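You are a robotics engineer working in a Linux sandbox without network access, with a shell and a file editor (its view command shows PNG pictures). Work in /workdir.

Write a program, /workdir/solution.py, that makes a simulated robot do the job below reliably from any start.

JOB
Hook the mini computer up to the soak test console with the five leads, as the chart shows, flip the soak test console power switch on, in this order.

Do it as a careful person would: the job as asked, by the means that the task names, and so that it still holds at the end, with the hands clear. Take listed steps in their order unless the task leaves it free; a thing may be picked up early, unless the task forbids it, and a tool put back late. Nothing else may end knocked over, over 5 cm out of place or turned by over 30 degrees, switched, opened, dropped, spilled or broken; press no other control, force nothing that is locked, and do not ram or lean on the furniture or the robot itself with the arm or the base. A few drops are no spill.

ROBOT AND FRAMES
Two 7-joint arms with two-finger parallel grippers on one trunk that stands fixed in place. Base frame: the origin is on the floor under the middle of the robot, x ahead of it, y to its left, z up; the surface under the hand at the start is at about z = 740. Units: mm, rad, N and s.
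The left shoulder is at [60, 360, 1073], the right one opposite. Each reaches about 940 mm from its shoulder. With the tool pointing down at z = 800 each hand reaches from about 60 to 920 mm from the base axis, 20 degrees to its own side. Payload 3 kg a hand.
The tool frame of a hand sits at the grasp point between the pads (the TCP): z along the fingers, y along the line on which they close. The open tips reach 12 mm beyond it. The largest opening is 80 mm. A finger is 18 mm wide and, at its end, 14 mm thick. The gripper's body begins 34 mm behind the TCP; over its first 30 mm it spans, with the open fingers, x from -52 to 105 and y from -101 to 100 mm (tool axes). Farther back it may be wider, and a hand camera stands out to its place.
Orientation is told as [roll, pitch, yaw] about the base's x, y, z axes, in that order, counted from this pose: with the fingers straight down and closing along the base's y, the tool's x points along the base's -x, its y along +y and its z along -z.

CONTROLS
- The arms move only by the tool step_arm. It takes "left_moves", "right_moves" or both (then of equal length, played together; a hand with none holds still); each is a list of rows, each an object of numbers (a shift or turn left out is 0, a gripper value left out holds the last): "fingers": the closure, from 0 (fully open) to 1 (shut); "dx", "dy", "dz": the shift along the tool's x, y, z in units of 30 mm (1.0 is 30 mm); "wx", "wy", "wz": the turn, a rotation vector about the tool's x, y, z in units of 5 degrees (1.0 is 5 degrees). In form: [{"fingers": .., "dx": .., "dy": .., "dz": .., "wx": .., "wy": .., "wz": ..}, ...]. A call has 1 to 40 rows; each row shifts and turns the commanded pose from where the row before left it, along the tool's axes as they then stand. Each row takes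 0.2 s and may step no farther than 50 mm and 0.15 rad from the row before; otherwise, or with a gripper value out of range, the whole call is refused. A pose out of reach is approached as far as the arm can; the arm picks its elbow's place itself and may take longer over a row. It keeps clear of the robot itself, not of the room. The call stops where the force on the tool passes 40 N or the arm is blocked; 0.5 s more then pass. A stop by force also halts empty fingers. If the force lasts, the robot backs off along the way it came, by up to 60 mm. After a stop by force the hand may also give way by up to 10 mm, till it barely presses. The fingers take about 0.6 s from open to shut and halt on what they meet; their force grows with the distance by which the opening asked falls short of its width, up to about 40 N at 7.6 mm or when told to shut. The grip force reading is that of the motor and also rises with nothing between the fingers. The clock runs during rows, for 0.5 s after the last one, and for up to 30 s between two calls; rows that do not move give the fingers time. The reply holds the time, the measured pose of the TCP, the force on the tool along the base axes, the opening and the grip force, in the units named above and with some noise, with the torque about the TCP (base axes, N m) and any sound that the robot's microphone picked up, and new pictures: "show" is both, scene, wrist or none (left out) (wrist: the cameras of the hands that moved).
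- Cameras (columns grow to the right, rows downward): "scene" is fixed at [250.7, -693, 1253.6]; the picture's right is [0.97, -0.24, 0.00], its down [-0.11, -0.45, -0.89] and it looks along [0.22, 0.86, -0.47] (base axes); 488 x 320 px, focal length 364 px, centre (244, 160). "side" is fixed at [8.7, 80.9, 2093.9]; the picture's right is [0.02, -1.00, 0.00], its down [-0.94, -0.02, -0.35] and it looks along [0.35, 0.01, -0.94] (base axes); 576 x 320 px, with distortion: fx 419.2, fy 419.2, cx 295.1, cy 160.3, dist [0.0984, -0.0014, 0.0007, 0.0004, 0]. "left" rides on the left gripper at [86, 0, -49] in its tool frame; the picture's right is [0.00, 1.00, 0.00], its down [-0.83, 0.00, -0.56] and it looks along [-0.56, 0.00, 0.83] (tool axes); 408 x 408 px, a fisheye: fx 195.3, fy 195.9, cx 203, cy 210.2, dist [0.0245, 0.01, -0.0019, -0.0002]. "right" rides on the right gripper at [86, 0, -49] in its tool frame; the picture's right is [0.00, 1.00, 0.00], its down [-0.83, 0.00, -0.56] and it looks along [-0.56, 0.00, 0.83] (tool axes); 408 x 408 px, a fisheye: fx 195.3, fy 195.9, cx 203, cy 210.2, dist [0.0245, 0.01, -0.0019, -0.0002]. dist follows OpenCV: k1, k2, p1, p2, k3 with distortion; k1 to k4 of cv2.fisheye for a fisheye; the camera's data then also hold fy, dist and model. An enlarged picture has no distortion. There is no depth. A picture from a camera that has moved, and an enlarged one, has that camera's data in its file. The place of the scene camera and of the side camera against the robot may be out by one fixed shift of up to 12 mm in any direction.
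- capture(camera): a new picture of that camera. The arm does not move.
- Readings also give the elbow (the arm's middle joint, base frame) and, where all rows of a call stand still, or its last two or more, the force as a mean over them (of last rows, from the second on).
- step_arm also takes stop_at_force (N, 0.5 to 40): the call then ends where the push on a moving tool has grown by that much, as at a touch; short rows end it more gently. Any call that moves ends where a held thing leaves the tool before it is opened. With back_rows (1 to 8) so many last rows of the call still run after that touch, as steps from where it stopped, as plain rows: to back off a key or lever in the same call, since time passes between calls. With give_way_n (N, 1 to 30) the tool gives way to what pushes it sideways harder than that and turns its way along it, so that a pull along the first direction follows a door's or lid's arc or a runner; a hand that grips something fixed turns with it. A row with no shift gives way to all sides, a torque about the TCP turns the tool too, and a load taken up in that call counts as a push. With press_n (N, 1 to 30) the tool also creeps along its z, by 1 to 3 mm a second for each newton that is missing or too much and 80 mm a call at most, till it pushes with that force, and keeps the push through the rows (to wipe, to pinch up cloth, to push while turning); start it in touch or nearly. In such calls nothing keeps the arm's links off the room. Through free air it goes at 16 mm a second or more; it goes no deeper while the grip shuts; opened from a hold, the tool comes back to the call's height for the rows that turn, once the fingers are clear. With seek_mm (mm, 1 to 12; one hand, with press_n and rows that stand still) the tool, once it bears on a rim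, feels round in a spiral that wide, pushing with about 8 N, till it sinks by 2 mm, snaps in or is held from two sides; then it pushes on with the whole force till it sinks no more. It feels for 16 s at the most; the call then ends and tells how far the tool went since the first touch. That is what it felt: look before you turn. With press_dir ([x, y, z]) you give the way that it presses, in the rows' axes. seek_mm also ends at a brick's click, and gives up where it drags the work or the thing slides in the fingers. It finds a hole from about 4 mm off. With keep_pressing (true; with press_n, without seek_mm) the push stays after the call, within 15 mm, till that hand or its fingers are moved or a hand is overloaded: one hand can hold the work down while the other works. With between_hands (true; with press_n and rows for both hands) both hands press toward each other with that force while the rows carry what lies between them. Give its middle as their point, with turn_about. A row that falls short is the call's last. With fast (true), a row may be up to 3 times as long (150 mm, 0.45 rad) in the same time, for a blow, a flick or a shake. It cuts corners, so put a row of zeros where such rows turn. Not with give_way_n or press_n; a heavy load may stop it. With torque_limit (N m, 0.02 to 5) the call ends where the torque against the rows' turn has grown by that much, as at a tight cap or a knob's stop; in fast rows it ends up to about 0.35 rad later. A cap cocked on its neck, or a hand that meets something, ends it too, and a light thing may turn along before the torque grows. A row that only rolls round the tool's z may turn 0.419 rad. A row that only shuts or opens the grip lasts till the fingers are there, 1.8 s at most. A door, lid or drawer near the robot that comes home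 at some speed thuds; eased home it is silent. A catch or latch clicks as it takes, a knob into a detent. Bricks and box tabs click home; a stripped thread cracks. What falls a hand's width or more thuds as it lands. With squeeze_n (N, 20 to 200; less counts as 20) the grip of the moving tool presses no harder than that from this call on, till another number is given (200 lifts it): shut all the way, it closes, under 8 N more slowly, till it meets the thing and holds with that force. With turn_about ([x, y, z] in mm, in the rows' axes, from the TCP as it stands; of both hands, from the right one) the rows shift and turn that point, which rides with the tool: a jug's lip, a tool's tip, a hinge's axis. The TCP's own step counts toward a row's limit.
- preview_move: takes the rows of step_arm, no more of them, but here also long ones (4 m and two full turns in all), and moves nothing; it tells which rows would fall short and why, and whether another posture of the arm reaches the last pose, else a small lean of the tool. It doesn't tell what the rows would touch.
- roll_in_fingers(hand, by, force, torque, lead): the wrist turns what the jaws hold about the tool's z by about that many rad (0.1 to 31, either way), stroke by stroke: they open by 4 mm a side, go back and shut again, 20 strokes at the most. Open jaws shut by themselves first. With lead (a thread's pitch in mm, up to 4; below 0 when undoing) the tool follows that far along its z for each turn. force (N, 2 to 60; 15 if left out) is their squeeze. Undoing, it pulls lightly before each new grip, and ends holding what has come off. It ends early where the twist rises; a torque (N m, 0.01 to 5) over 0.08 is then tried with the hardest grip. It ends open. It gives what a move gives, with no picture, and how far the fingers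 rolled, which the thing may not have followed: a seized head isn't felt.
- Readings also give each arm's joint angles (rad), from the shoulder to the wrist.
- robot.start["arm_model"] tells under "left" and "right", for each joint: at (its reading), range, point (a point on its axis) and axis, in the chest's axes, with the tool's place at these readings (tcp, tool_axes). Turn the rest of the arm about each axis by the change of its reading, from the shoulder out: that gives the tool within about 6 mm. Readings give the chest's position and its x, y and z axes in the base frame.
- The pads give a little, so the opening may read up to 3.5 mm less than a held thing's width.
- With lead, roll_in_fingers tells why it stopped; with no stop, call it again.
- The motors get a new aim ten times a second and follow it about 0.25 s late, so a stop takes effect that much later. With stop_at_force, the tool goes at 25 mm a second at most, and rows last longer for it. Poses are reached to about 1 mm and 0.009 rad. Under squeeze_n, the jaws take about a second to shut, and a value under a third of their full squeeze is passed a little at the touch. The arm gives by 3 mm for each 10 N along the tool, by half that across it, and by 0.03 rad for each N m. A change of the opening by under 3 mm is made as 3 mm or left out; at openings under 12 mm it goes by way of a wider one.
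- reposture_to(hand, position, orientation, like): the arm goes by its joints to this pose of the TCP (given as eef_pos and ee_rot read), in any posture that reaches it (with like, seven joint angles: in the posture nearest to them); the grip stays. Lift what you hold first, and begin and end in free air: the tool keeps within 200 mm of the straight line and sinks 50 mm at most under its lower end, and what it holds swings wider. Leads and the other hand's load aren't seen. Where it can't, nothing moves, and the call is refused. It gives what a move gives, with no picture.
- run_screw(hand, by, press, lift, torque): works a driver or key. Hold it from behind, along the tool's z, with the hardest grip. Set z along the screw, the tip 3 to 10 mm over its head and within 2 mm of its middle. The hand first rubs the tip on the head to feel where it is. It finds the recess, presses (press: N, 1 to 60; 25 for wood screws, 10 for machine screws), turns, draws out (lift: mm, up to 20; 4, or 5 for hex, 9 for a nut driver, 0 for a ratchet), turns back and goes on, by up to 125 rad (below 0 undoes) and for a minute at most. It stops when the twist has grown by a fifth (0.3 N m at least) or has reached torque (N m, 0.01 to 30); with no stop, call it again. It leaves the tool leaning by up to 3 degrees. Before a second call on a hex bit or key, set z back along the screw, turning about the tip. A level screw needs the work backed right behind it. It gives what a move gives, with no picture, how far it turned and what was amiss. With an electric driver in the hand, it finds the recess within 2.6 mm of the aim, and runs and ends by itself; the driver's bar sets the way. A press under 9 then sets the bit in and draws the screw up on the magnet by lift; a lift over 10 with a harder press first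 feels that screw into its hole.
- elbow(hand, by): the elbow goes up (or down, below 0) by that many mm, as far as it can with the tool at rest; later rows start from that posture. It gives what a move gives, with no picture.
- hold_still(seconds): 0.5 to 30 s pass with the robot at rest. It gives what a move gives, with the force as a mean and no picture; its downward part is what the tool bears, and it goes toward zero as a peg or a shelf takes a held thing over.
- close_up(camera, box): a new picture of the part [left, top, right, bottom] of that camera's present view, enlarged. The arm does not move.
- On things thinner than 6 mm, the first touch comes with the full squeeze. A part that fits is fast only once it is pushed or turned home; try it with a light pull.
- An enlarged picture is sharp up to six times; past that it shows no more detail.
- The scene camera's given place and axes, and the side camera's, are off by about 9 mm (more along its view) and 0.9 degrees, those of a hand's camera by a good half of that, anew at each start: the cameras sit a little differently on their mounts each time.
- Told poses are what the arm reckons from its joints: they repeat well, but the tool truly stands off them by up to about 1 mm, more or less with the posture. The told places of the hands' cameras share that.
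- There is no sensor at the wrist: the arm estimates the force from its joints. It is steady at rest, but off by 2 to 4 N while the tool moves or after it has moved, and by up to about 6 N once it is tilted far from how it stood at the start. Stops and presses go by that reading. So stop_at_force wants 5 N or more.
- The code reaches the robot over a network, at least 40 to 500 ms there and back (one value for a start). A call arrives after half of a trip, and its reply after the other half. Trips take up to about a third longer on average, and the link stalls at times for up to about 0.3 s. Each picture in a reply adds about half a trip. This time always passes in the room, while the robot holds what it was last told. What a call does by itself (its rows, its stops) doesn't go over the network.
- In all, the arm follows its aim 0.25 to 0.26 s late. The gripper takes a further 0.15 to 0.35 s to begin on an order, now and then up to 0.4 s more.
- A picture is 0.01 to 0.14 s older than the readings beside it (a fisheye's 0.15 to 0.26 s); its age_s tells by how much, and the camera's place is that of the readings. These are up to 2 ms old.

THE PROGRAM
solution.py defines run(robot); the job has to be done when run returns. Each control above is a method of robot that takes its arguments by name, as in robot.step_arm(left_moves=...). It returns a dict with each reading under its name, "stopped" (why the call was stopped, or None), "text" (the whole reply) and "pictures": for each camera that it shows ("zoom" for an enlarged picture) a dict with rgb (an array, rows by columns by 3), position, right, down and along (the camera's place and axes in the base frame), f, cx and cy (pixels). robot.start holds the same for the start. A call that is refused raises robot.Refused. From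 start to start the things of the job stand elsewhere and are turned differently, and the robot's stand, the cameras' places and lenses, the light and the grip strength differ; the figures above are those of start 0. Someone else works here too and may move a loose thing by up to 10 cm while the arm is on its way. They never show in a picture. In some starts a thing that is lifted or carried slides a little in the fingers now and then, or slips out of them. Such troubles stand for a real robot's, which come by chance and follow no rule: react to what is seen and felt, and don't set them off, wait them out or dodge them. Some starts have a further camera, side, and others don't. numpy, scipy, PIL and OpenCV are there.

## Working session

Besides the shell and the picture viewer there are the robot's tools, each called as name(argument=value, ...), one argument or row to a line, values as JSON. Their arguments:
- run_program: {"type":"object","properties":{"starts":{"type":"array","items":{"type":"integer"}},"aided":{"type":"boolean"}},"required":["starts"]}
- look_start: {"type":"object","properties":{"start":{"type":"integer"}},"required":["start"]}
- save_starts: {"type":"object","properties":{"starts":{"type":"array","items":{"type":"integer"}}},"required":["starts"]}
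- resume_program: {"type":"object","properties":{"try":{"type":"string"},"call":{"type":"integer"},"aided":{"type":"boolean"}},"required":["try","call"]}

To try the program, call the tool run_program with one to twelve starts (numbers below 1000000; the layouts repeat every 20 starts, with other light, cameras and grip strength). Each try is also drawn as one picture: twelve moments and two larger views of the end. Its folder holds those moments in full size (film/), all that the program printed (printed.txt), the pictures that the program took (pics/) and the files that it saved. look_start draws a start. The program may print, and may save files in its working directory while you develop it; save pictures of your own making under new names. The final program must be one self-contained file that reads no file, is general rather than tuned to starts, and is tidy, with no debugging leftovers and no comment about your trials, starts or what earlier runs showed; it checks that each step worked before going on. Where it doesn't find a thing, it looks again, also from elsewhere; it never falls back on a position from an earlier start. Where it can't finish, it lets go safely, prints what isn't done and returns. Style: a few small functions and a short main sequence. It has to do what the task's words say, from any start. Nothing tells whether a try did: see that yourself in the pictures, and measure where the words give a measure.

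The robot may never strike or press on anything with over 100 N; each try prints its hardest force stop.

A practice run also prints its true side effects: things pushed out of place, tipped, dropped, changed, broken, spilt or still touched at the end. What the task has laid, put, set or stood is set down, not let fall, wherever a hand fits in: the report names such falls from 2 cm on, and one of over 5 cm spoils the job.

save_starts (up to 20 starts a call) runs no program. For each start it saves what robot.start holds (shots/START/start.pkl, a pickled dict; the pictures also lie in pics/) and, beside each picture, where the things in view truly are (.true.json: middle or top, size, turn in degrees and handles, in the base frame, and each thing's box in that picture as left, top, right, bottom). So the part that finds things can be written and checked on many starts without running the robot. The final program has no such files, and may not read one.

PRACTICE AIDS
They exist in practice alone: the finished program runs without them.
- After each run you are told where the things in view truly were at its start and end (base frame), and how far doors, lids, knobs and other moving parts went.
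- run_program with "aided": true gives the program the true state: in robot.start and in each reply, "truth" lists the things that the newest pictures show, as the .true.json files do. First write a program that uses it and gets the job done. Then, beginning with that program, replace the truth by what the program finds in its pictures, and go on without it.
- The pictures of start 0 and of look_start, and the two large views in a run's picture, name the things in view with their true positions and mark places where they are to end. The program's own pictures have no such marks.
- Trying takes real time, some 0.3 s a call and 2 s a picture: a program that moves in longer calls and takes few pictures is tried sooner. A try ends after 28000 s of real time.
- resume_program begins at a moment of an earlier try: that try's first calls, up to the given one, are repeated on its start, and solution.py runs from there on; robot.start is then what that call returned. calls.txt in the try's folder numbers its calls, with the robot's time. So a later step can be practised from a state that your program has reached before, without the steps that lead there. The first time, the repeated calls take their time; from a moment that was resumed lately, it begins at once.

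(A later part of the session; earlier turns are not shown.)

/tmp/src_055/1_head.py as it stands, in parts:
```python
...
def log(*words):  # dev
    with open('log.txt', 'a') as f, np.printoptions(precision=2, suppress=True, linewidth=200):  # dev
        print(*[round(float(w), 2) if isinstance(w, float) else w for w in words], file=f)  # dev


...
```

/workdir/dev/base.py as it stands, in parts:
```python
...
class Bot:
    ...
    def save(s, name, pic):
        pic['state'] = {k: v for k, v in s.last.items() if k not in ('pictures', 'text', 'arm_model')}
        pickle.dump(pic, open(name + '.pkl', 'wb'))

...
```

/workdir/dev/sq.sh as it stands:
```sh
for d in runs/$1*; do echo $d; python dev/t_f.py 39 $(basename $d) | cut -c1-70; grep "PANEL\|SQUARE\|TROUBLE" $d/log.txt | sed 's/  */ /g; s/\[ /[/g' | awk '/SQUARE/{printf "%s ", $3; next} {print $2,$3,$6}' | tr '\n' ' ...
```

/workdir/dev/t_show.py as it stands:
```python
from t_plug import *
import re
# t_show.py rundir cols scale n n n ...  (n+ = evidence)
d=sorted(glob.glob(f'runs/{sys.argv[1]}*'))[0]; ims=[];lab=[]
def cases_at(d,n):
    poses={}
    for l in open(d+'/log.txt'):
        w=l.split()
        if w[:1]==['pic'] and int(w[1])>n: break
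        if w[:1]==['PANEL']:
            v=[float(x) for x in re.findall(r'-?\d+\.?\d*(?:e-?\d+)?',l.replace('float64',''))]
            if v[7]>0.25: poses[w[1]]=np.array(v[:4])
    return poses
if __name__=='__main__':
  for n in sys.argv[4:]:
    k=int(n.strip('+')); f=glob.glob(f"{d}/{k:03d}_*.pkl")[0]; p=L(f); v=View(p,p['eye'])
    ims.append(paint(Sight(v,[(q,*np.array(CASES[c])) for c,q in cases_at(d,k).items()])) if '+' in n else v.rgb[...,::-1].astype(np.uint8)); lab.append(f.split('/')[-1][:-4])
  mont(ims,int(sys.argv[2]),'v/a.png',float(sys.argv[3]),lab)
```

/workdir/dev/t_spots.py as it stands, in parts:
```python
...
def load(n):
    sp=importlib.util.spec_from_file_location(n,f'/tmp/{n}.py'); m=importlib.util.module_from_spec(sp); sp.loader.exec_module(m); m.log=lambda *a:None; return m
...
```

```bash
cd /workdir; python dev/sm.py 055 5; grep -v "^    [lr] repo" runs/055_start210/log.txt | grep  "STEP\|pushed\|SEEK\|TROUBLE\|socket\|seen yellow\|heard\|hover\| rake \|  to \| pic.*survey" | sed 's/  */ /g' | cut -c1-140 | sed -n '/console 0/,$p' | grep -v "^ [lr] "  | head -60
```

```text
055_start187 Mbla Mred Ryel ! Ryel Pgre Mgre Pgre Syel Pyel Sblu Pblu Pbla Pred |Mbla Ryel Sbla Pbla Mgre Sred Pred Syel Pyel Sblu Pblu Sgre Pgre sw sw END 1400.5 
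     6:panel [0.68, 30.62, 0.0, 0.5929236]
     17:the hand came down on something
     65:seen green [5.24, 104.98, 0.0, 0.57] [-1.12, -31.02]
     66:hover green [3.48 2.56 0. ] 0.01 0.48 truly [ 9.49 -0.64 0.5 -0.05]
     80:socket [ 5.35 -0.93 0. ] 0.8469437 in hand [ 4.23 0.16 -2. -0. ]
055_start192 Myel Mbla Sgre Pgre Pyel Mred Pblu Pbla Sred Pred ~ ! Pred ~ ! Pred ~ ! Pred ~ ! Mred Sred Sred Sred Sred Pred ~ Ored |Myel Sbla ! Pbla ! Sbla ! Pbla ! Sbla ! Mbla ! Pbla ! Sbla ! Pbla ! Sbla ! Mbla ! Pbla ! Sbla ! Pbla ! Sbla ! Mbla ! Vbla Pbla ! Sbla ! Mbla ! Mbla ! Mbla ! Rbla Pbla ! Sbla ! Mbla ! Mbla ! Mbla Pbla Sred Pred Syel ! Pyel Myel Pyel Pblu Pgre sw sw END 2499.7 
     43:the red plug did not go into the computer
     47:socket [4.01 7.22 0. ] 0.39361727 in hand [-0.72 0.37 0. 0.01]
     47:the red plug did not go into the computer
     51:socket [9.07 8.38 0. ] 0.41056854 in hand [ 0.45 0.61 -1. 0.01]
     51:the red plug did not go into the computer
055_start199 Mbla Mred Sgre Pgre Pyel Myel Pyel Sblu Pblu Pbla Sred Pred |Myel Myel Rbla Sbla ! Pbla ! Sbla Pbla ~ ! Sbla Mbla Pbla ~ Sred Pred Mred ! Sred Pred Mred Sred ! Pred Mred Mred Myel Sred Pred Ryel Pyel Sblu Pblu Sgre Pgre sw sw END 1616.8 
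     59:the hand came down on something
     62:the hand came down on something
     68:hover black [11.14 -6.14 0. ] -0.15 0.67 truly [-7.49 -0.31 5.5 0.03]
     69:socket [ 5.06 -0.89 0. ] 0.5200564 in hand [-6.49 0.22 5. 0.02]
     69:the black plug did not go into the console
055_start201 Mbla Pgre Mred Pyel Sblu Pblu Pbla Sred ! Pred ! Sred Pred |Myel Mbla Pbla Sred Pred ~ ! Pred Syel Pyel Mgre Sblu Pblu Sgre Pgre sw sw END 1454.5 
     8:panel [35.3, 11.12, 0.0, 0.6007922]
     36:the hand came down on something
     39:the red plug does not sit squarely in the fingers
     64:the red plug did not go into the console
055_start202 Myel Mbla Sgre Pgre Syel ! Pyel Sblu Pblu Mred Pbla Mbla Pbla Pred Mred Sred Sred Pred |Myel Mred Rbla Sbla Pbla Sred Pred Myel Syel Pyel Mgre Sblu Pblu Sgre Pgre sw sw END 1568.2 
     24:the hand came down on something
     45:socket [4.49 0.64 0. ] 0.84294647 in hand [ 4.03 0.31 -1. 0.01]
055_start204 Myel Mbla Rred Sgre Pgre Pyel Mred Sblu Pblu ~ Pbla Sred Pred |Myel Rred Mbla Pbla ~ Obla ~ Sred Pred Syel Pyel Mgre Sblu Pblu Sgre Pgre sw sw END 1297.6 
     38:socket [ 9.95 -0.68 0. ] 0.6073007 in hand [-3.3 -0.5 4. -0.01]
     62:hover black [ 5.97 -5.26 0. ] -0.17 0.86 truly [-4.51 0.47 2.5 0.03]
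     63:socket [ 2.9 -0.2 0. ] 0.7931473 in hand [-4.99 0.16 2. 0.01]
     65:seen black [-9.01, 17.15, -0.02, 0.34] [5.64, -18.0]
     66:seen black [-187.22, -199.75, -0.9, 0.13] [-42.7, 267.0]
055_start207 Mred Mbla Ryel ! Ryel ! Ryel Sgre Pgre Syel Pyel Sblu Pblu Pbla Pred |Mbla Ryel Sbla ! Pbla Mbla Pbla ! Pbla Sred Pred ! Sred Pred Mgre ! Myel Mgre Syel Pyel Sblu Pblu Sgre Pgre sw sw END 1779.5 
     7:panel [4.1, -7.39, 0.0, 0.116985045]
     19:the hand came down on something
     22:the hand came down on something
     64:the hand came down on something
     69:seen green [7.76, 108.19, 0.0, 0.63] [-3.9, -34.29]
055_start210 Mgre Mbla Pgre Pyel Sblu Pblu Pbla Sred Pred |Mgre Rbla Sbla ! Pbla ! Sbla Pbla Sred Pred Mgre Ryel Vyel Ryel ! Ryel Vyel Ryel ! Ryel Vyel Ryel ! Ryel Vyel Ryel ! Ryel Vyel Ryel ! Ryel Vyel Ryel ! Ryel Vyel Ryel ! Ryel Vyel Ryel ! Ryel Vyel Ryel ! Ryel Vyel Ryel ! Ryel Vyel Ryel ! Ryel Vyel Ryel ! Ryel Vyel Ryel ! Ryel Vyel Ryel ! Ryel Vyel Ryel ! Ryel Vyel Ryel ! Ryel Vyel Ryel ! Ryel Vyel Ryel ! Ryel Vyel Ryel ! Ryel Vyel Ryel ! Ryel Vyel Ryel ! Ryel Vyel Ryel ! Ryel Vyel Ryel ! Ryel Vyel Ryel ! Ryel Vyel Ryel !  END 1067.8
     49:seen red [-128.53, -146.7, -1.41, 0.79] [-4.26, -5.78]
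     50:the hand came down on something
     53:the right arm was stopped: stopped (right hand): the held thing left the tool; the commanded pose is n
     63:hover red [-0.78 1.3 0. ] -0.0 0.97 truly [-0.88 -4.76 2. -0.22]
     65:seen red [-133.43, -110.25, -1.47, 0.82] [-32.86, 0.24]
055_start212 Myel Mbla Sgre Pgre Pyel Mred Pblu Pbla Mbla Pbla Pred Mred Pred |Myel Sbla Pbla Sred Pred Pyel Sblu Pblu Pgre sw sw END 1065.3 
     21:socket [7.69 1.6 0. ] 0.8053539 in hand [-1.66 1. -3. 0. ]
     52:seen black [-168.74, -66.4, -1.57, 0.44] [-0.7, 3.23]
055_start213 Mbla Sgre Pgre Syel Pyel Mred Sblu Pblu Pbla Sred ! Pred |Myel Mred Mblu Rbla Pbla Sred Pred Syel Pyel Sblu Pblu Sgre Pgre sw sw END 1350.1 
     42:the right arm was stopped: stopped (right hand): the held thing left the tool; the commanded pose is n
     90:hover green [5.07 1.42 0. ] 0.0 0.78 truly [-4.01 -0.43 -0.5 0. ]
055_start217 Myel Rbla Pgre Mred Syel Pyel Sblu Pblu Sbla Pbla Sred Pred |Sbla ! Pbla Mbla ! Myel Pbla Sred Pred Syel Pyel Mgre Sblu Pblu Sgre Pgre sw sw END 1408.3 
     40:seen black [-173.93, -43.82, 1.74, 0.41] [1.8, 1.52]
     40:seen red [-204.17, 13.09, 1.85, 0.79] [-31.31, -1.84]
     44:seen red [-206.52, 12.46, 1.85, 0.79] [-30.77, -1.63]
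     45:hover red [ 1.43 -2.15 0. ] 0.01 0.97 truly [-32.2 0.95 0. -3.14]
     47:seen red [-171.47, 19.99, 1.67, 0.79] [-30.73, -1.82]
055_start218 Ryel Mbla Sgre Pgre Pyel Mred ! Mred Sblu Pblu Pbla Sred Pred |Myel Mred Rbla Sbla Pbla ~ Sred Pred Syel Pyel Mgre Sblu Pblu Sgre Pgre sw sw END 1228.3 
     28:hover red [ 6.38 -1.63 0. ] 0.03 0.91 truly [-4.78 0.53 1. 0. ]
     28:the hand came down on something
     45:hover red [ 5.21 -1.56 0. ] 0.03 0.92 truly [-4.64 1.32 1. 0.02]
STEP move green console 0 601.5
 pic 44 hover_green
 hover green [0.53 0.61 0. ] -0.02 0.86 truly [-1.98 0.1 0.5 0.02]
 to [-156.12 -196. -36.5 ] -1.6 Grip(back=17, height=np.float64(4.2999999999999545), tilt=0, skew=0)
 pic 46 survey
 seen yellow [-116.7 -260.29 -1.45 0.75] [-120.06 -207.46 -0.79 0.17] [-131.87 -162.71 -1.06 0.16] [-3.58 1.17 -0.5 0.04]
STEP rake black console 0 636.0
 rake [-37.24 -65.68 -22.87] [-0. 0.42] 66.0 False 8.92
 pic 47 hover_black
 hover black [-0.67 0.7 0. ] 0.0 0.99 truly [-1.4 -0.46 -0.5 -0. ]
 pic 49 survey
 seen yellow [-117.07 -258.92 -1.46 0.76] [-126.93 -66.85 -1.11 0.18] [-119.24 -206.8 -0.79 0.17] [-3.46 0.84 -0.5 0.03]
STEP stage black console 0 665.8
 pic 50 hover_black
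 hover black [-2.92 -0.33 0. ] -0.01 0.84 truly [ 1.03 -0.2 -0.5 0. ]
TROUBLE the hand came down on something
 pic 52 survey
 seen yellow [-115.8 -258.5 -1.47 0.77] [-140.14 -73.79 -1.77 0.18] [-117.55 -208.36 -0.8 0.16] [ 0.57 3.92 -0.5 0.04]
STEP plug_in black console 0 694.7
 pic 53 hover_black
 hover black [ 0.43 -0.04 0. ] -0.03 0.81 truly [-0.14 0.55 -0.5 0.03]
TROUBLE the right arm was stopped: stopped (right hand): the held thing left the tool; the commanded pose is now the measured one
 pic 55 survey
 seen yellow [-116.69 -257.9 -1.45 0.76] [-125.39 -62.15 -0.98 0.19] [-120.8 -202.07 -0.77 0.16] [-2.8 1.78 -0.5 0.04]
STEP stage black console 1 728.1
 pic 56 hover_black
 hover black [-3.61 1.84 0. ] -0.01 0.9 truly [ 1.48 -1.77 -0.5 0. ]
 to [-191.12 -52. -36.5 ] -1.93 Grip(back=17, height=np.float64(5.550341655482271), tilt=0.17, skew=0)
 pic 58 survey
 seen yellow [-117.08 -254.33 -1.47 0.76] [-126.04 -68.85 -0.98 0.17] [-118.23 -203.9 -0.8 0.16] [-2.04 1.47 -0.5 0.04]
STEP plug_in black console 1 759.9
 pic 59 hover_black
 hover black [-0.11 1.35 0. ] 0.16 0.83 truly [-0.42 -1.13 4.5 -0.03]
 socket [-0.24 1.82 0. ] 0.8520818 in hand [-2.23 -0.73 0. 0. ]
 pushed 22 [-4.24 2.89 -0.6 ] [-1.5 1.3 4.5] []
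 pushed 34 [ 3.16 2.29 -1.6 ] [-2.8 -0.3 -1.6] ['heard: snap']
 pic 62 survey
 seen yellow [-116.02 -253.76 -1.47 0.76] [-126.15 -62.42 -1.34 0.18] [-117.03 -203.98 -0.8 0.16] [-1.96 1.24 -0.5 0.04]
STEP stage red console 0 814.2
 pic 63 hover_red
 hover red [-0.78 1.3 0. ] -0.0 0.97 truly [-0.88 -4.76 2. -0.22]
 to [-126.12 -108. -36. ] -1.48 Grip(back=17, height=np.float64(4.2000000000000455), tilt=0, skew=0)
 pic 65 survey
 seen yellow [-111.68 -225.24 -1.57 0.77] [-128.82 -29.49 -0.79 0.18] [-125.32 -59.84 -1.05 0.17] [-2.46 0.31 -0.5 0.03]
STEP plug_in red console 0 839.1
 pic 66 hover_red
 hover red [-0.03 1.2 0. ] -0.03 0.93 truly [-32.79 -1.83 0. -3.09]
 socket [3.21 1.68 0. ] 0.82144475 in hand [-33.8 -1.09 1. -3.14]
 pushed 22 [ 2.79 2.51 -1.4 ] [-0.4 0.5 -0.2] ['heard: snap']
 pic 69 survey
 seen yellow [ -6.47 -177.76 -1.59 0.7 ] [ -3.96 -63.36 -1. 0.15] [ -17.19 -107.87 -1.75 0.12] [-2.64 -0.86 1.5 0.04]
STEP move green console 1 886.3
 pic 70 hover_green
 hover green [-2.12 1.74 0. ] 0.0 0.89 truly [ 0.66 -1.43 0.5 0. ]
 to [-176.12 -228. -36.5 ] -1.72 Grip(back=12, height=np.float64(3.7999999999999545), tilt=0, skew=0)
 pic 72 survey
 seen yellow [ -7.02 -177.99 -1.6 0.67] [ -3.72 -66.7 -1.05 0.14] [ -16.41 -106.42 -1.83 0.12] [-2.88 -0.34 1.5 0.05]
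STEP rake yellow console 0 912.1
STEP shove yellow console 0 912.1
STEP rake yellow console 1 912.1
```

```bash
cd /workdir; python dev/t_show.py 055_start210 3 1.0 62 65 66 67 68 69 72; sed -n '/STEP plug_in red console 0/,/pic 68/p' runs/055_start210/log.txt | sed 's/  */ /g; s/ q \[.*\]//' | cut -c1-110 | grep "^ [lr] "; for s in 210 213; do grep -B7 "held thing left" runs/055_start$s/log.txt | sed 's/  */ /g; s/ q \[[^]]*\]//' | cut -c1-150 | head -8; done
```

```text
 l repo 843.1 [363.1 -10.9 817.1] [ 0. -0.21 -1.48] F [2.5 1.3 3.6] w 79.9 
 l hold 844.2 [363. -10.9 817.2] [ 0. -0.21 -1.47] F [2.4 1.4 3.7] w 79.9 
 l step 845.8 [363. -10.9 817.2] [ 0. -0.21 -1.47] F [2.4 1.3 3.6] w 18.8 
 l step 848.3 [365.5 -10.2 769.9] [ 0. -0.21 -1.5 ] F [ 1.6 -1.9 3.2] w 18.8 
 l step 850.1 [364.9 -10. 755.2] [ 0. -0.21 -1.5 ] F [ 2.8 -2.5 3.1] w 18.8 
 l step 855.6 [364.9 -10. 755.3] [ 0. -0.21 -1.5 ] F [ 2.8 -2.8 3.2] w 12.2 
 l step 856.8 [365.6 -9.6 767.5] [ 0. -0.21 -1.5 ] F [2.3 0.1 0.7] w 12.2 
 l step 858.0 [365.5 -9.7 767.4] [ 0. -0.21 -1.5 ] F [2.4 0.2 1.1] w 10.9 
 l repo 858.9 [363.8 -10.3 791.2] [ 0. -0.21 -1.49] F [ 2.4 -0.3 0.9] w 10.9 
 l repo 859.9 [363.1 -10.6 816.1] [ 0. -0.21 -1.48] F [ 1.6 0.2 -1.2] w 10.9 
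 l repo 861.1 [377.9 -7.7 816.2] [ 0. -0.21 -1.19] F [ 2.1 -0.4 0.1] w 11.2 
 l repo 862.2 [392.7 -4. 816.2] [ 0.01 -0.21 -0.89] F [ 1.6 -1.9 3.9] w 11.2 
 l repo 863.4 [407.6 -1.1 816.2] [ 0. -0.21 -0.6 ] F [ 0. -0.8 1.2] w 10.9 
 l repo 864.5 [421.8 2. 815.7] [-0. -0.21 -0.3 ] F [ 0.9 -1.9 0.3] w 10.9 
 l repo 865.5 [437.3 5.1 816.2] [ 0. -0.21 -0.01] F [ 1.4 -0.1 1.1] w 10.9 
 l repo 866.4 [437.1 23.8 816.2] [ 0. -0.21 -0.01] F [ 4.6 -0.3 2.3] w 10.9 
 l repo 867.2 [437.7 43.1 816.2] [ 0. -0.21 -0.01] F [ 3.8 -2.2 1.4] w 10.9 
 l repo 868.1 [437.2 42.8 791.2] [ 0. -0.21 -0.01] F [ 4.3 -1. 2.6] w 10.9 
 l hold 869.1 [437.1 42.7 791. ] [ 0. -0.21 -0.01] F [ 3.9 -1.3 2.6] w 10.9 
 l step 871.0 [465.4 44.6 791.4] [ 0. -0.21 -0.01] F [ 1.8 -1. 3.1] w 10.9 
 l step 877.0 [481.1 45.3 789.9] [ 0. -0.2 -0. ] F [-0.4 0.5 -0.2] w 10.9
 l step 877.7 [481.1 45.3 789.9] [ 0. -0.2 -0. ] F [-0.1 0.4 0. ] w 10.9 
 l step 879.5 [481.1 45.1 789.9] [ 0. -0.2 -0. ] F [ 2.1 -2.4 2.7] w 15.8 
 l step 881.3 [481. 44.6 821.2] [ 0. -0.21 -0. ] F [ 2.2 -2.5 -0.6] w 15.8 
 l repo 882.2 [465.8 45. 856.9] [-0. -0.21 -0. ] F [ 1.8 -2. 1.5] w 15.8 
 l repo 883.9 [394.7 -60.8 981.8] [-0. 0.2 0. ] F [3.6 0.5 1.6] w 15.8 
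 l step 885.2 [394.8 -60.8 981.6] [-0. 0.2 0. ] F [3.5 0.6 1.6] w 79.5 
 l hold 886.3 [394.8 -60.8 981.6] [-0. 0.2 0. ] F [3.6 0.5 1.6] w 79.5 
 r step 705.8 [379.6 7.3 770.5] [ 0. -0.21 -1.6 ] F [-0.8 -0.4 1.3] w 28.1 
 r step 707.5 [379.7 7.7 757.8] [-0. -0.21 -1.6 ] F [-0.9 -0.1 6.4] w 28.4 
 r step 708.9 [379.8 8. 757.7] [-0.01 -0.21 -1.6 ] F [-2.3 0. 6.9] w 20.5 
 held black Grip(back=20.5, height=1.5, tilt=0.21, skew=0) 0.0 -0.5
 r step 710.0 [379.4 7.6 767.4] [-0. -0.21 -1.6 ] F [ 0. 0.9 -2.2] w 20.5 
 r step 711.2 [379.5 7.6 767.4] [-0. -0.21 -1.6 ] F [ 0. 1.1 -2.2] w 20.1 
 firm black -0.9
 r repo 712.5 [378.8 7.2 792.7] [-0. -0.21 -1.59] F [0.1 0.6 0.8] w 0.0 stopped (right hand): the held thing left the tool; the commanded pose is now 
 hover red [-0.23 1.48 0. ] 0.0 0.94 truly [-1. 0.14 0. -0. ]
 r step 641.5 [348.3 219.3 818.4] [ 0. -0. 1.64] F [-0.6 -0.9 0.1] w 19.1 
 r step 644.4 [347.9 219.4 771.2] [ 0. -0. 1.64] F [-2.6 -1.8 2.3] w 19.1 
 r step 646.4 [347.6 219.1 755.5] [ 0. -0. 1.64] F [-1.7 -1.5 0.9] w 19.1 
 r step 648.5 [347.6 219. 755.3] [ 0. -0. 1.64] F [-1.4 -1.7 0.7] w 10.8 
 held red Grip(back=17, height=4.0, tilt=0, skew=0) 0.0 -1.2
 to [-175. -44. -36.] 1.77 Grip(back=17, height=np.float64(3.2999999999999545), tilt=0, skew=0)
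 r repo 650.1 [347.1 219.3 778.2] [0. 0. 1.64] F [-2. -1.1 -0.4] w 0.0 stopped (right hand): the held thing left the tool; the commanded pose is now t
```

View /workdir/v/a.png

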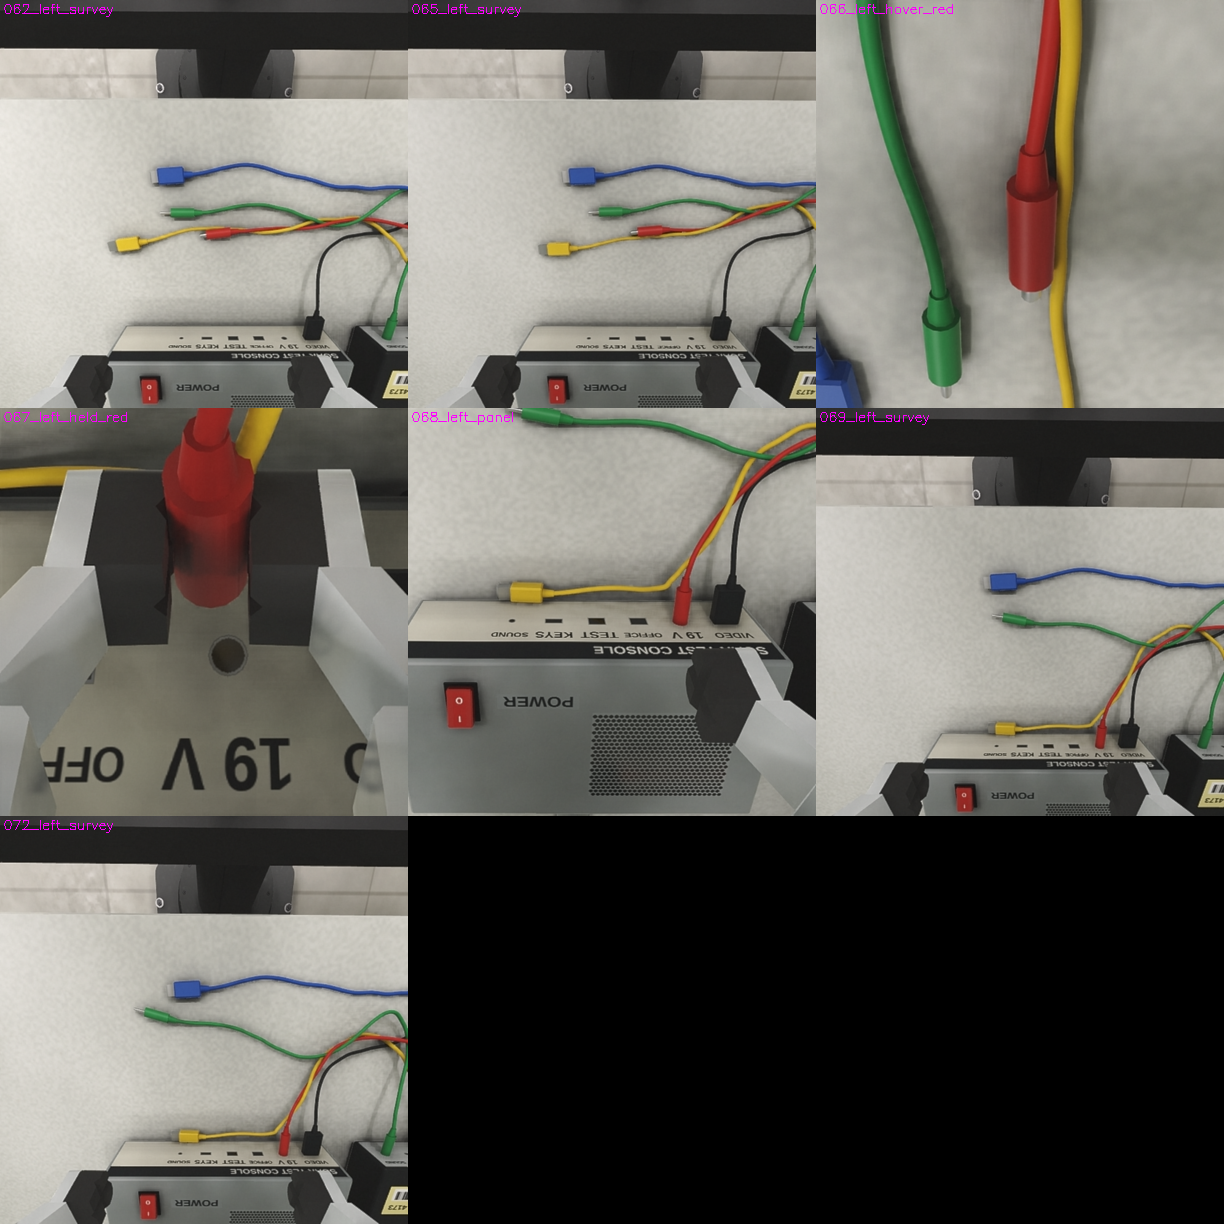

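```bash
cd /workdir; python - <<'EOF'
import glob,re,numpy as np,collections
def nums(s): return [float(x) for x in re.findall(r'-?\d+\.?\d*(?:e-?\d+)?',s.replace('float64',''))]
H=collections.defaultdict(list)
for d in sorted(glob.glob('runs/053_*')+glob.glob('runs/055_*')):
    for l in open(d+'/log.txt'):
        w=l.split()
        if not w: continue
        if w[0]=='STEP': step=w[1]
        if w[0]=='pic': pic=w[1]
        if w[0]=='held': H[w[1],step=='plug_in'].append((float(w[-1]),d[7:8]+':'+d[-3:]+':'+pic))
for k in sorted(H):
    v=sorted(H[k]); c=collections.Counter(x for x,_ in v)
    print(k,len(v),' '.join(f'{a}:{b}' for a,b in sorted(c.items())))
    if k[1]: print('      ',[x for x in v if x[0]>-0.25])
EOF
grep  "STEP\|TROUBLE\|PANEL" runs/055_start207/log.txt | sed 's/  */ /g' | cut -c1-100 | sed -n '/plug_in red console 0/,$p' | head -24; python dev/t_show.py 055_start192 3 1.0 37 38 39 40 41 42 43 45 49
```

```text
('black', False) 56 -1.0:1 -0.9:4 -0.8:4 -0.7:1 -0.6:12 -0.5:28 -0.2:1 0.0:1 0.2:1 0.4:2 0.6:1
('black', True) 51 -0.9:1 -0.8:6 -0.7:1 -0.6:10 -0.5:24 -0.3:1 0.3:2 0.4:1 0.6:1 0.8:1 1.2:1 1.3:1 1.4:1
       [(0.3, '5:202:74'), (0.3, '5:218:65'), (0.4, '5:210:59'), (0.6, '5:204:62'), (0.8, '3:182:90'), (1.2, '5:199:68'), (1.3, '3:192:100'), (1.4, '3:187:71')]
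('blue', False) 43 -1.2:2 -1.1:1 -1.0:3 -0.9:5 -0.8:12 -0.7:9 -0.6:5 -0.5:3 -0.4:2 0.2:1
('blue', True) 45 -0.8:14 -0.7:14 -0.6:9 -0.5:2 -0.4:5 1.0:1
       [(1.0, '5:204:37')]
('green', False) 58 -1.4:19 -1.3:12 -1.2:6 -1.1:18 -1.0:1 -0.9:1 -0.4:1
('green', True) 46 -1.5:2 -1.4:8 -1.3:6 -1.2:8 -1.1:19 -0.9:3
       []
('red', False) 90 -7.8:1 -6.5:1 -1.6:1 -1.5:1 -1.4:12 -1.3:4 -1.2:44 -1.1:16 -1.0:8 -0.8:2
('red', True) 57 -1.4:2 -1.2:22 -1.1:15 -1.0:11 -0.8:3 -0.6:1 0.2:2 0.9:1
       [(0.2, '3:181:39'), (0.2, '5:210:66'), (0.9, '5:201:39')]
('yellow', False) 70 -9.5:1 -0.8:2 -0.7:7 -0.6:29 -0.5:23 -0.4:2 -0.2:2 0.5:1 1.0:1 1.2:1 6.2:1
('yellow', True) 46 -0.7:3 -0.6:24 -0.5:18 -0.4:1
       []
STEP plug_in red console 0 1232.6
TROUBLE the left arm was stopped: stopped (left hand): the held thing left the tool; the commanded p
PANEL console [495.14 146.2 782. 0. ] moved [-5.02 3.8 0. ] 0.60632366 right
STEP stage red console 1 1273.2
PANEL console [495.82 146.2 782. 0. ] moved [ 0.68 -0. 0. ] 0.61522454 right
STEP plug_in red console 1 1318.1
PANEL console [500.17 142.2 782. -0. ] moved [ 4.34 -4.01 0. ] 0.5654902 left
STEP move green console 0 1381.2
TROUBLE a cable caught on the way
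PANEL console [495.57 145.47 782. 0. ] moved [-4.61 3.26 0. ] 0.59878904 right
STEP move yellow console 0 1423.6
PANEL console [495.46 145.7 782. 0. ] moved [-0.11 0.23 0. ] 0.60467505 right
STEP move green console 1 1454.7
PANEL console [495.59 145.7 782. 0. ] moved [ 0.14 -0. 0. ] 0.60522926 right
STEP stage yellow console 0 1486.5
PANEL console [495.37 145.7 782. 0. ] moved [-0.22 0. 0. ] 0.60597736 right
STEP plug_in yellow console 0 1516.3
PANEL console [494.99 145.63 782. 0. ] moved [-0.38 -0.07 0. ] 0.5964123 right
STEP stage blue console 0 1570.6
PANEL console [495.21 145.52 782. 0. ] moved [ 0.22 -0.11 0. ] 0.5902006 right
STEP plug_in blue console 0 1603.9
PANEL console [495.52 145.89 782. 0. ] moved [0.31 0.37 0. ] 0.5949729 right
STEP stage green console 0 1653.4
PANEL console [495.53 145.69 782. 0. ] moved [ 0.01 -0.2 0. ] 0.59307855 right
```

View /workdir/v/a.png

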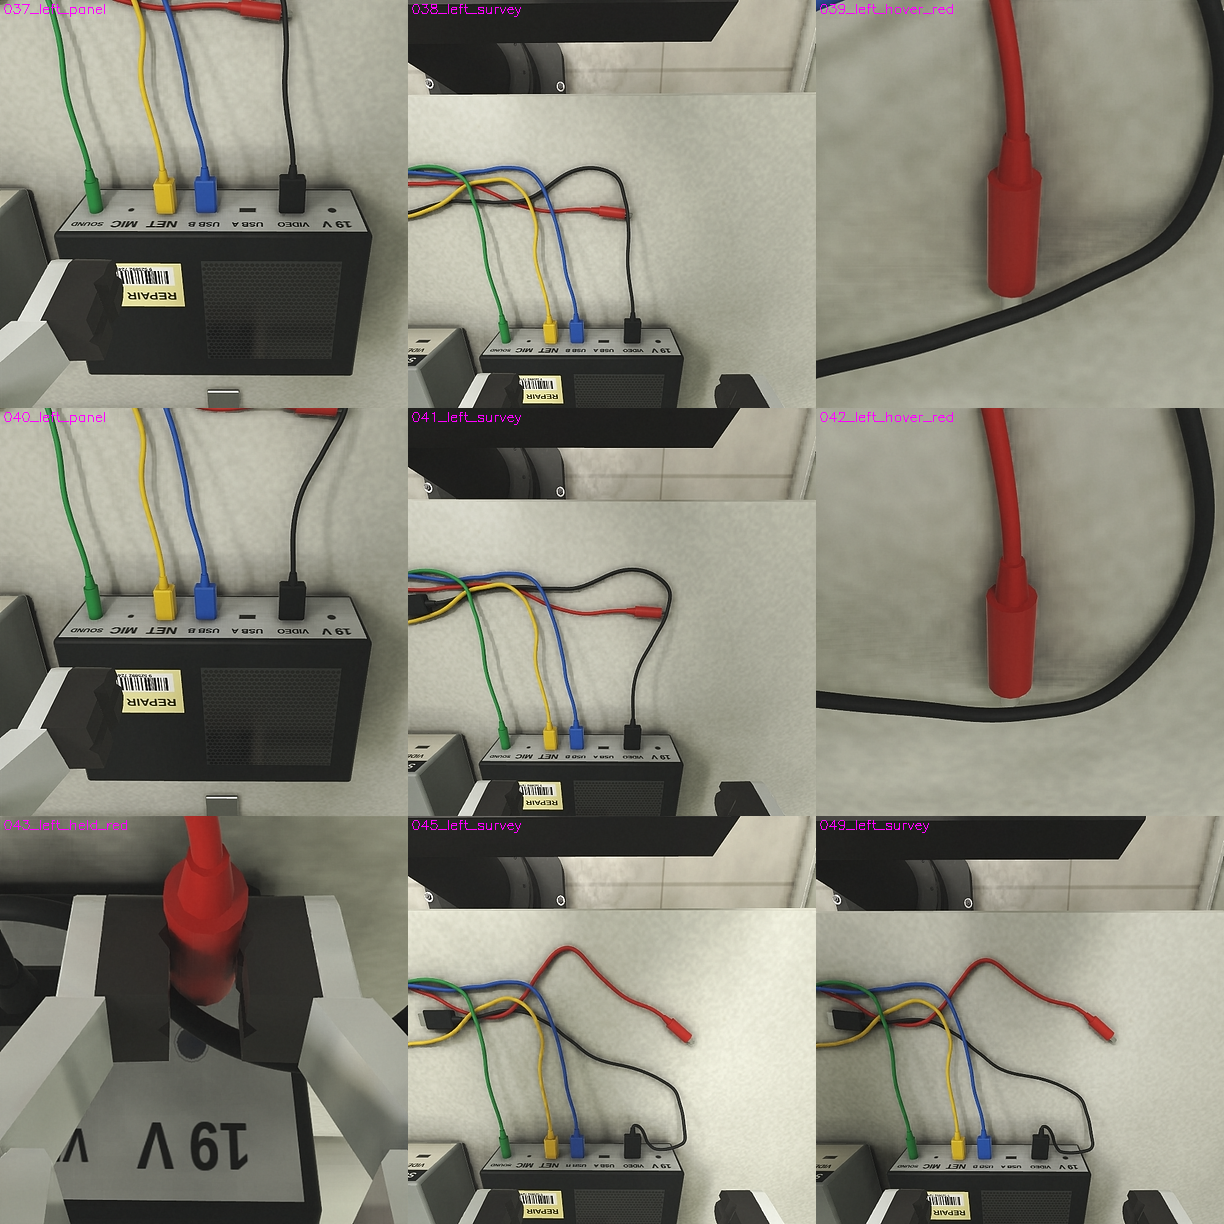

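```bash
cd /workdir; python - <<'EOF'
import glob,pickle,numpy as np
last=None
for f in sorted(glob.glob('runs/055_start207/*.pkl'))[50:]:
    p=pickle.load(open(f,'rb'))
    for t in p['truth'] or []:
        if t['name'].startswith('green') and 'plug' in t['name'] and t['centre'][1]>150 and t['centre'][2]>775:
            v=np.r_[t['centre'],t['yaw']]
            if last is None or abs(v-last).max()>1.6: print(f.split('/')[-1],v)
            last=v
EOF
grep  "STEP\|TROUBLE\| pic.*\(hover\|survey\)\|  to " runs/055_start207/log.txt | sed 's/  */ /g; s/Grip.*//' | cut -c1-60 | sed -n '/console 0/,$p' | head -48 | tr '\n' ';'; echo; echo;  grep  "STEP\|TROUBLE\| pic.*\(hover\|survey\)\|  to \|seen black\|held\|hover " runs/055_start192/log.txt | sed 's/  */ /g; s/Grip.*)//' | cut -c1-66 | sed -n '/console 0/,$p' | head -40 | tr '\n' ';'
```

```text
051_left_panel.pkl [487. 219. 782. -90.]
095_right_panel.pkl [485. 193. 782. -82.]
STEP move black console 0 910.2; pic 58 hover_black; to [-170. -164. -36.5] -1.81 ; pic 60 survey;STEP rake yellow console 0 953.2; pic 61 hover_yellow; pic 63 survey;STEP stage black console 0 990.0; pic 64 hover_black;TROUBLE the hand came down on something; pic 66 survey;STEP plug_in black console 0 1024.8;STEP move black console 1 1024.8; pic 67 hover_black; to [-200. -140. -36.5] -1.85 ; pic 69 survey; pic 70 survey; pic 71 survey;STEP plug_in black console 1 1081.8; pic 72 hover_black;TROUBLE the left arm was stopped: stopped (left hand): the h; pic 74 survey;STEP plug_in black console 2 1131.2; pic 75 hover_black; pic 78 survey; pic 79 survey;STEP stage red console 0 1197.1; pic 80 hover_red; to [-170. -124. -36.] -1.75 ; pic 82 survey;STEP plug_in red console 0 1232.6; pic 83 hover_red;TROUBLE the left arm was stopped: stopped (left hand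): the h; pic 85 survey; pic 86 survey;STEP stage red console 1 1273.2; pic 87 hover_red; to [-185. -124. -36.] -1.77 ; pic 89 survey;STEP plug_in red console 1 1318.1; pic 90 hover_red; pic 93 survey;STEP move green console 0 1381.2; pic 94 hover_green; to [-165. -196. -36.5] -1.59 ;TROUBLE a cable caught on the way; pic 96 survey;STEP move yellow console 0 1423.6;

STEP move yellow console 0 1212.4; pic 82 hover_yellow; hover yellow [1.53 0.72 0. ] -0.02 0.93 truly [ 0.63 0.19 -0.5 0.; held yellow  0.0 -0.6; to [-115. -164. -35.5] -1.39 ; pic 84 survey; seen black [-165.58 36.5 -0.93 0.39] [-201.39 17.01 -2.42 0.23] [; pic 85 survey; seen black [-156.88 -218.19 -1.54 0.16] [-179.27 -131.5 -0.79 0.1; pic 86 survey; seen black [-180.99 31.19 -1.63 0.39] [-185.74 110.16 -2.04 0.22];STEP stage black console 0 1249.9; pic 87 hover_black; hover black [1.82 1.53 0. ] 0.01 0.69 truly [-0.51 -0.28 0.5 -0.1;TROUBLE the hand came down on something; pic 89 survey; seen black [-165.98 35.71 -0.94 0.43] [-201.23 16.07 -2.41 0.2 ] ;STEP plug_in black console 0 1292.9; pic 90 hover_black; hover black [ -3.53 -14.09 0. ] -0.81 0.74 truly [ 0.9 -0.3 0.5 0;TROUBLE the black plug is not where it was seen; pic 92 survey; seen black [-165.58 34.63 -0.94 0.42] [-200.73 14.82 -2.43 0.22] ;STEP stage black console 1 1317.0; pic 93 hover_black; hover black [ -6.08 -18.26 0. ] -0.79 0.83 truly [ 0.19 -0.27 0.5;TROUBLE the black plug is not where it was seen; pic 95 survey; seen black [-166.35 34.69 -0.98 0.45] [-201.22 16.72 -2.43 0.22] ;STEP plug_in black console 1 1337.0; pic 96 hover_black; hover black [ -3.06 -12.45 0. ] -0.7 0.77 truly [ 0.72 -1.24 0.5 ;TROUBLE the black plug is not where it was seen; pic 98 survey; seen black [-165.85 34.09 -0.95 0.43] [-201. 15.92 -2.43 0.22] [-;STEP stage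 black console 2 1359.2; pic 99 hover_black; hover black [ -6.81 -17.18 0. ] -0.78 0.85 truly [ 0.61 -0.57 0.5;TROUBLE the black plug is not where it was seen; pic 101 survey;
```

```bash
cd /workdir; sed -n '/STEP move green console 0/,/pic 95/p' runs/055_start207/log.txt | sed 's/  */ /g; s/ q \[.*\]//' | cut -c1-100 | grep "^ [lr] " | head -24; python dev/t_show.py 055_start207 3 1.0 93 94 96; cp v/a.png v/b.png; python dev/t_show.py 055_start192 3 1.0 89 90 93; python -c "
from PIL import Image
a=Image.open('/workdir/v/a.png');b=Image.open('/workdir/v/b.png')
c=Image.new('RGB',(a.width,a.height+b.height));c.paste(b,(0,0));c.paste(a,(0,b.height));c.save('/workdir/v/a.png')"; grep TROUBLE runs/055_start192/log.txt | cut -c1-70 | sort | uniq -c
```

```text
 l repo 1385.7 [394.7 8.1 941.8] [-0.06 0.13 -0.35] F [ 0.2 -0.3 -1.2] w 79.9 
 l repo 1387.2 [395.4 17.2 899.6] [-0.07 0.06 -0.7 ] F [-0.7 -1.7 -0.5] w 79.9 
 l repo 1388.7 [391.9 33.1 858.2] [-0.04 0.01 -1.05] F [ 0.5 -2.1 -1.2] w 79.9 
 l repo 1390.2 [384.3 56.5 818.2] [ 0. -0.01 -1.4 ] F [ 0.1 -0.5 0.2] w 79.9 
 l hold 1391.5 [384.4 56.4 818.4] [ 0. -0. -1.39] F [ 0.1 -0.2 0.2] w 79.9 
 l step 1393.6 [384.4 56.4 818.4] [ 0. -0. -1.39] F [ 0.3 -0.2 0.2] w 17.8 
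 l step 1396.4 [384.2 56.8 770.8] [ 0. -0. -1.41] F [ 0.2 -0.6 0.7] w 17.8 
 l step 1398.4 [384.5 57.4 756.8] [ 0. -0. -1.41] F [ 0.4 -0.2 2. ] w 18.2 
 l step 1400.6 [384.4 57.3 756.8] [ 0. -0. -1.41] F [ 0.6 -0.3 1.4] w 10.6 
 l repo 1401.7 [383.7 57.5 778.1] [ 0. -0. -1.41] F [ 0.4 -0.7 -2.8] w 10.9 
 l repo 1402.8 [371.4 33.8 777.9] [ 0. -0. -1.46] F [ 0.5 0.9 -0.5] w 10.9 
 l repo 1403.8 [359.4 11. 777.3] [ 0. 0. -1.5] F [ 2.1 2.3 -1.5] w 11.2 
 l repo 1404.8 [348.7 -10.2 778.1] [ 0. 0. -1.55] F [ 4. 7.7 -0.5] w 11.2 
 l repo 1405.9 [338. -29.8 776.8] [ 0. 0.01 -1.59] F [ 8.2 15.8 -0.9] w 11.6 
 l repo 1406.9 [347.7 -13.3 778.9] [-0. 0. -1.54] F [-0.8 -1.5 -2.2] w 10.9 
 l repo 1407.9 [358.8 9.6 777.8] [-0. 0. -1.51] F [ 0.9 -2.8 -0.9] w 10.9 
 l repo 1409.0 [371.9 32.9 777.8] [ 0. 0. -1.46] F [ 0. -1.2 -0.8] w 10.9 
 l repo 1410.0 [383.4 56.8 777.5] [ 0. 0. -1.41] F [ 0.8 -1.2 -0.6] w 10.9 
 l step 1413.3 [384.2 56.8 756.4] [ 0. 0. -1.41] F [-0.2 -0.7 0.7] w 10.6 stopped in row 11 (left ha
 l step 1414.6 [383.5 57.3 756.6] [ 0. 0. -1.41] F [ 0. -0.7 -0.4] w 19.8 
 l step 1416.7 [384.2 57.4 875.1] [ 0. 0. -1.41] F [ 1.3 -0.1 -1.7] w 19.5 
 l repo 1419.9 [ 369.5 660.4 1105.4] [-0. 0. 0.77] F [ 0.5 -0.3 -1.4] w 19.5 
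 r repo 1422.3 [396.4 3.8 982.1] [ 0. 0.2 -0. ] F [ 1.3 -0.1 -1. ] w 79.9 
 r hold 1423.6 [397. 3.5 982. ] [-0. 0.2 -0. ] F [ 1.3 -0.5 -1.6] w 79.9 
     13 TROUBLE the black plug is not where it was seen
      1 TROUBLE the fingers did not shut on the yellow plug alone
     12 TROUBLE the hand came down on something
      4 TROUBLE the red plug did not go into the computer
```

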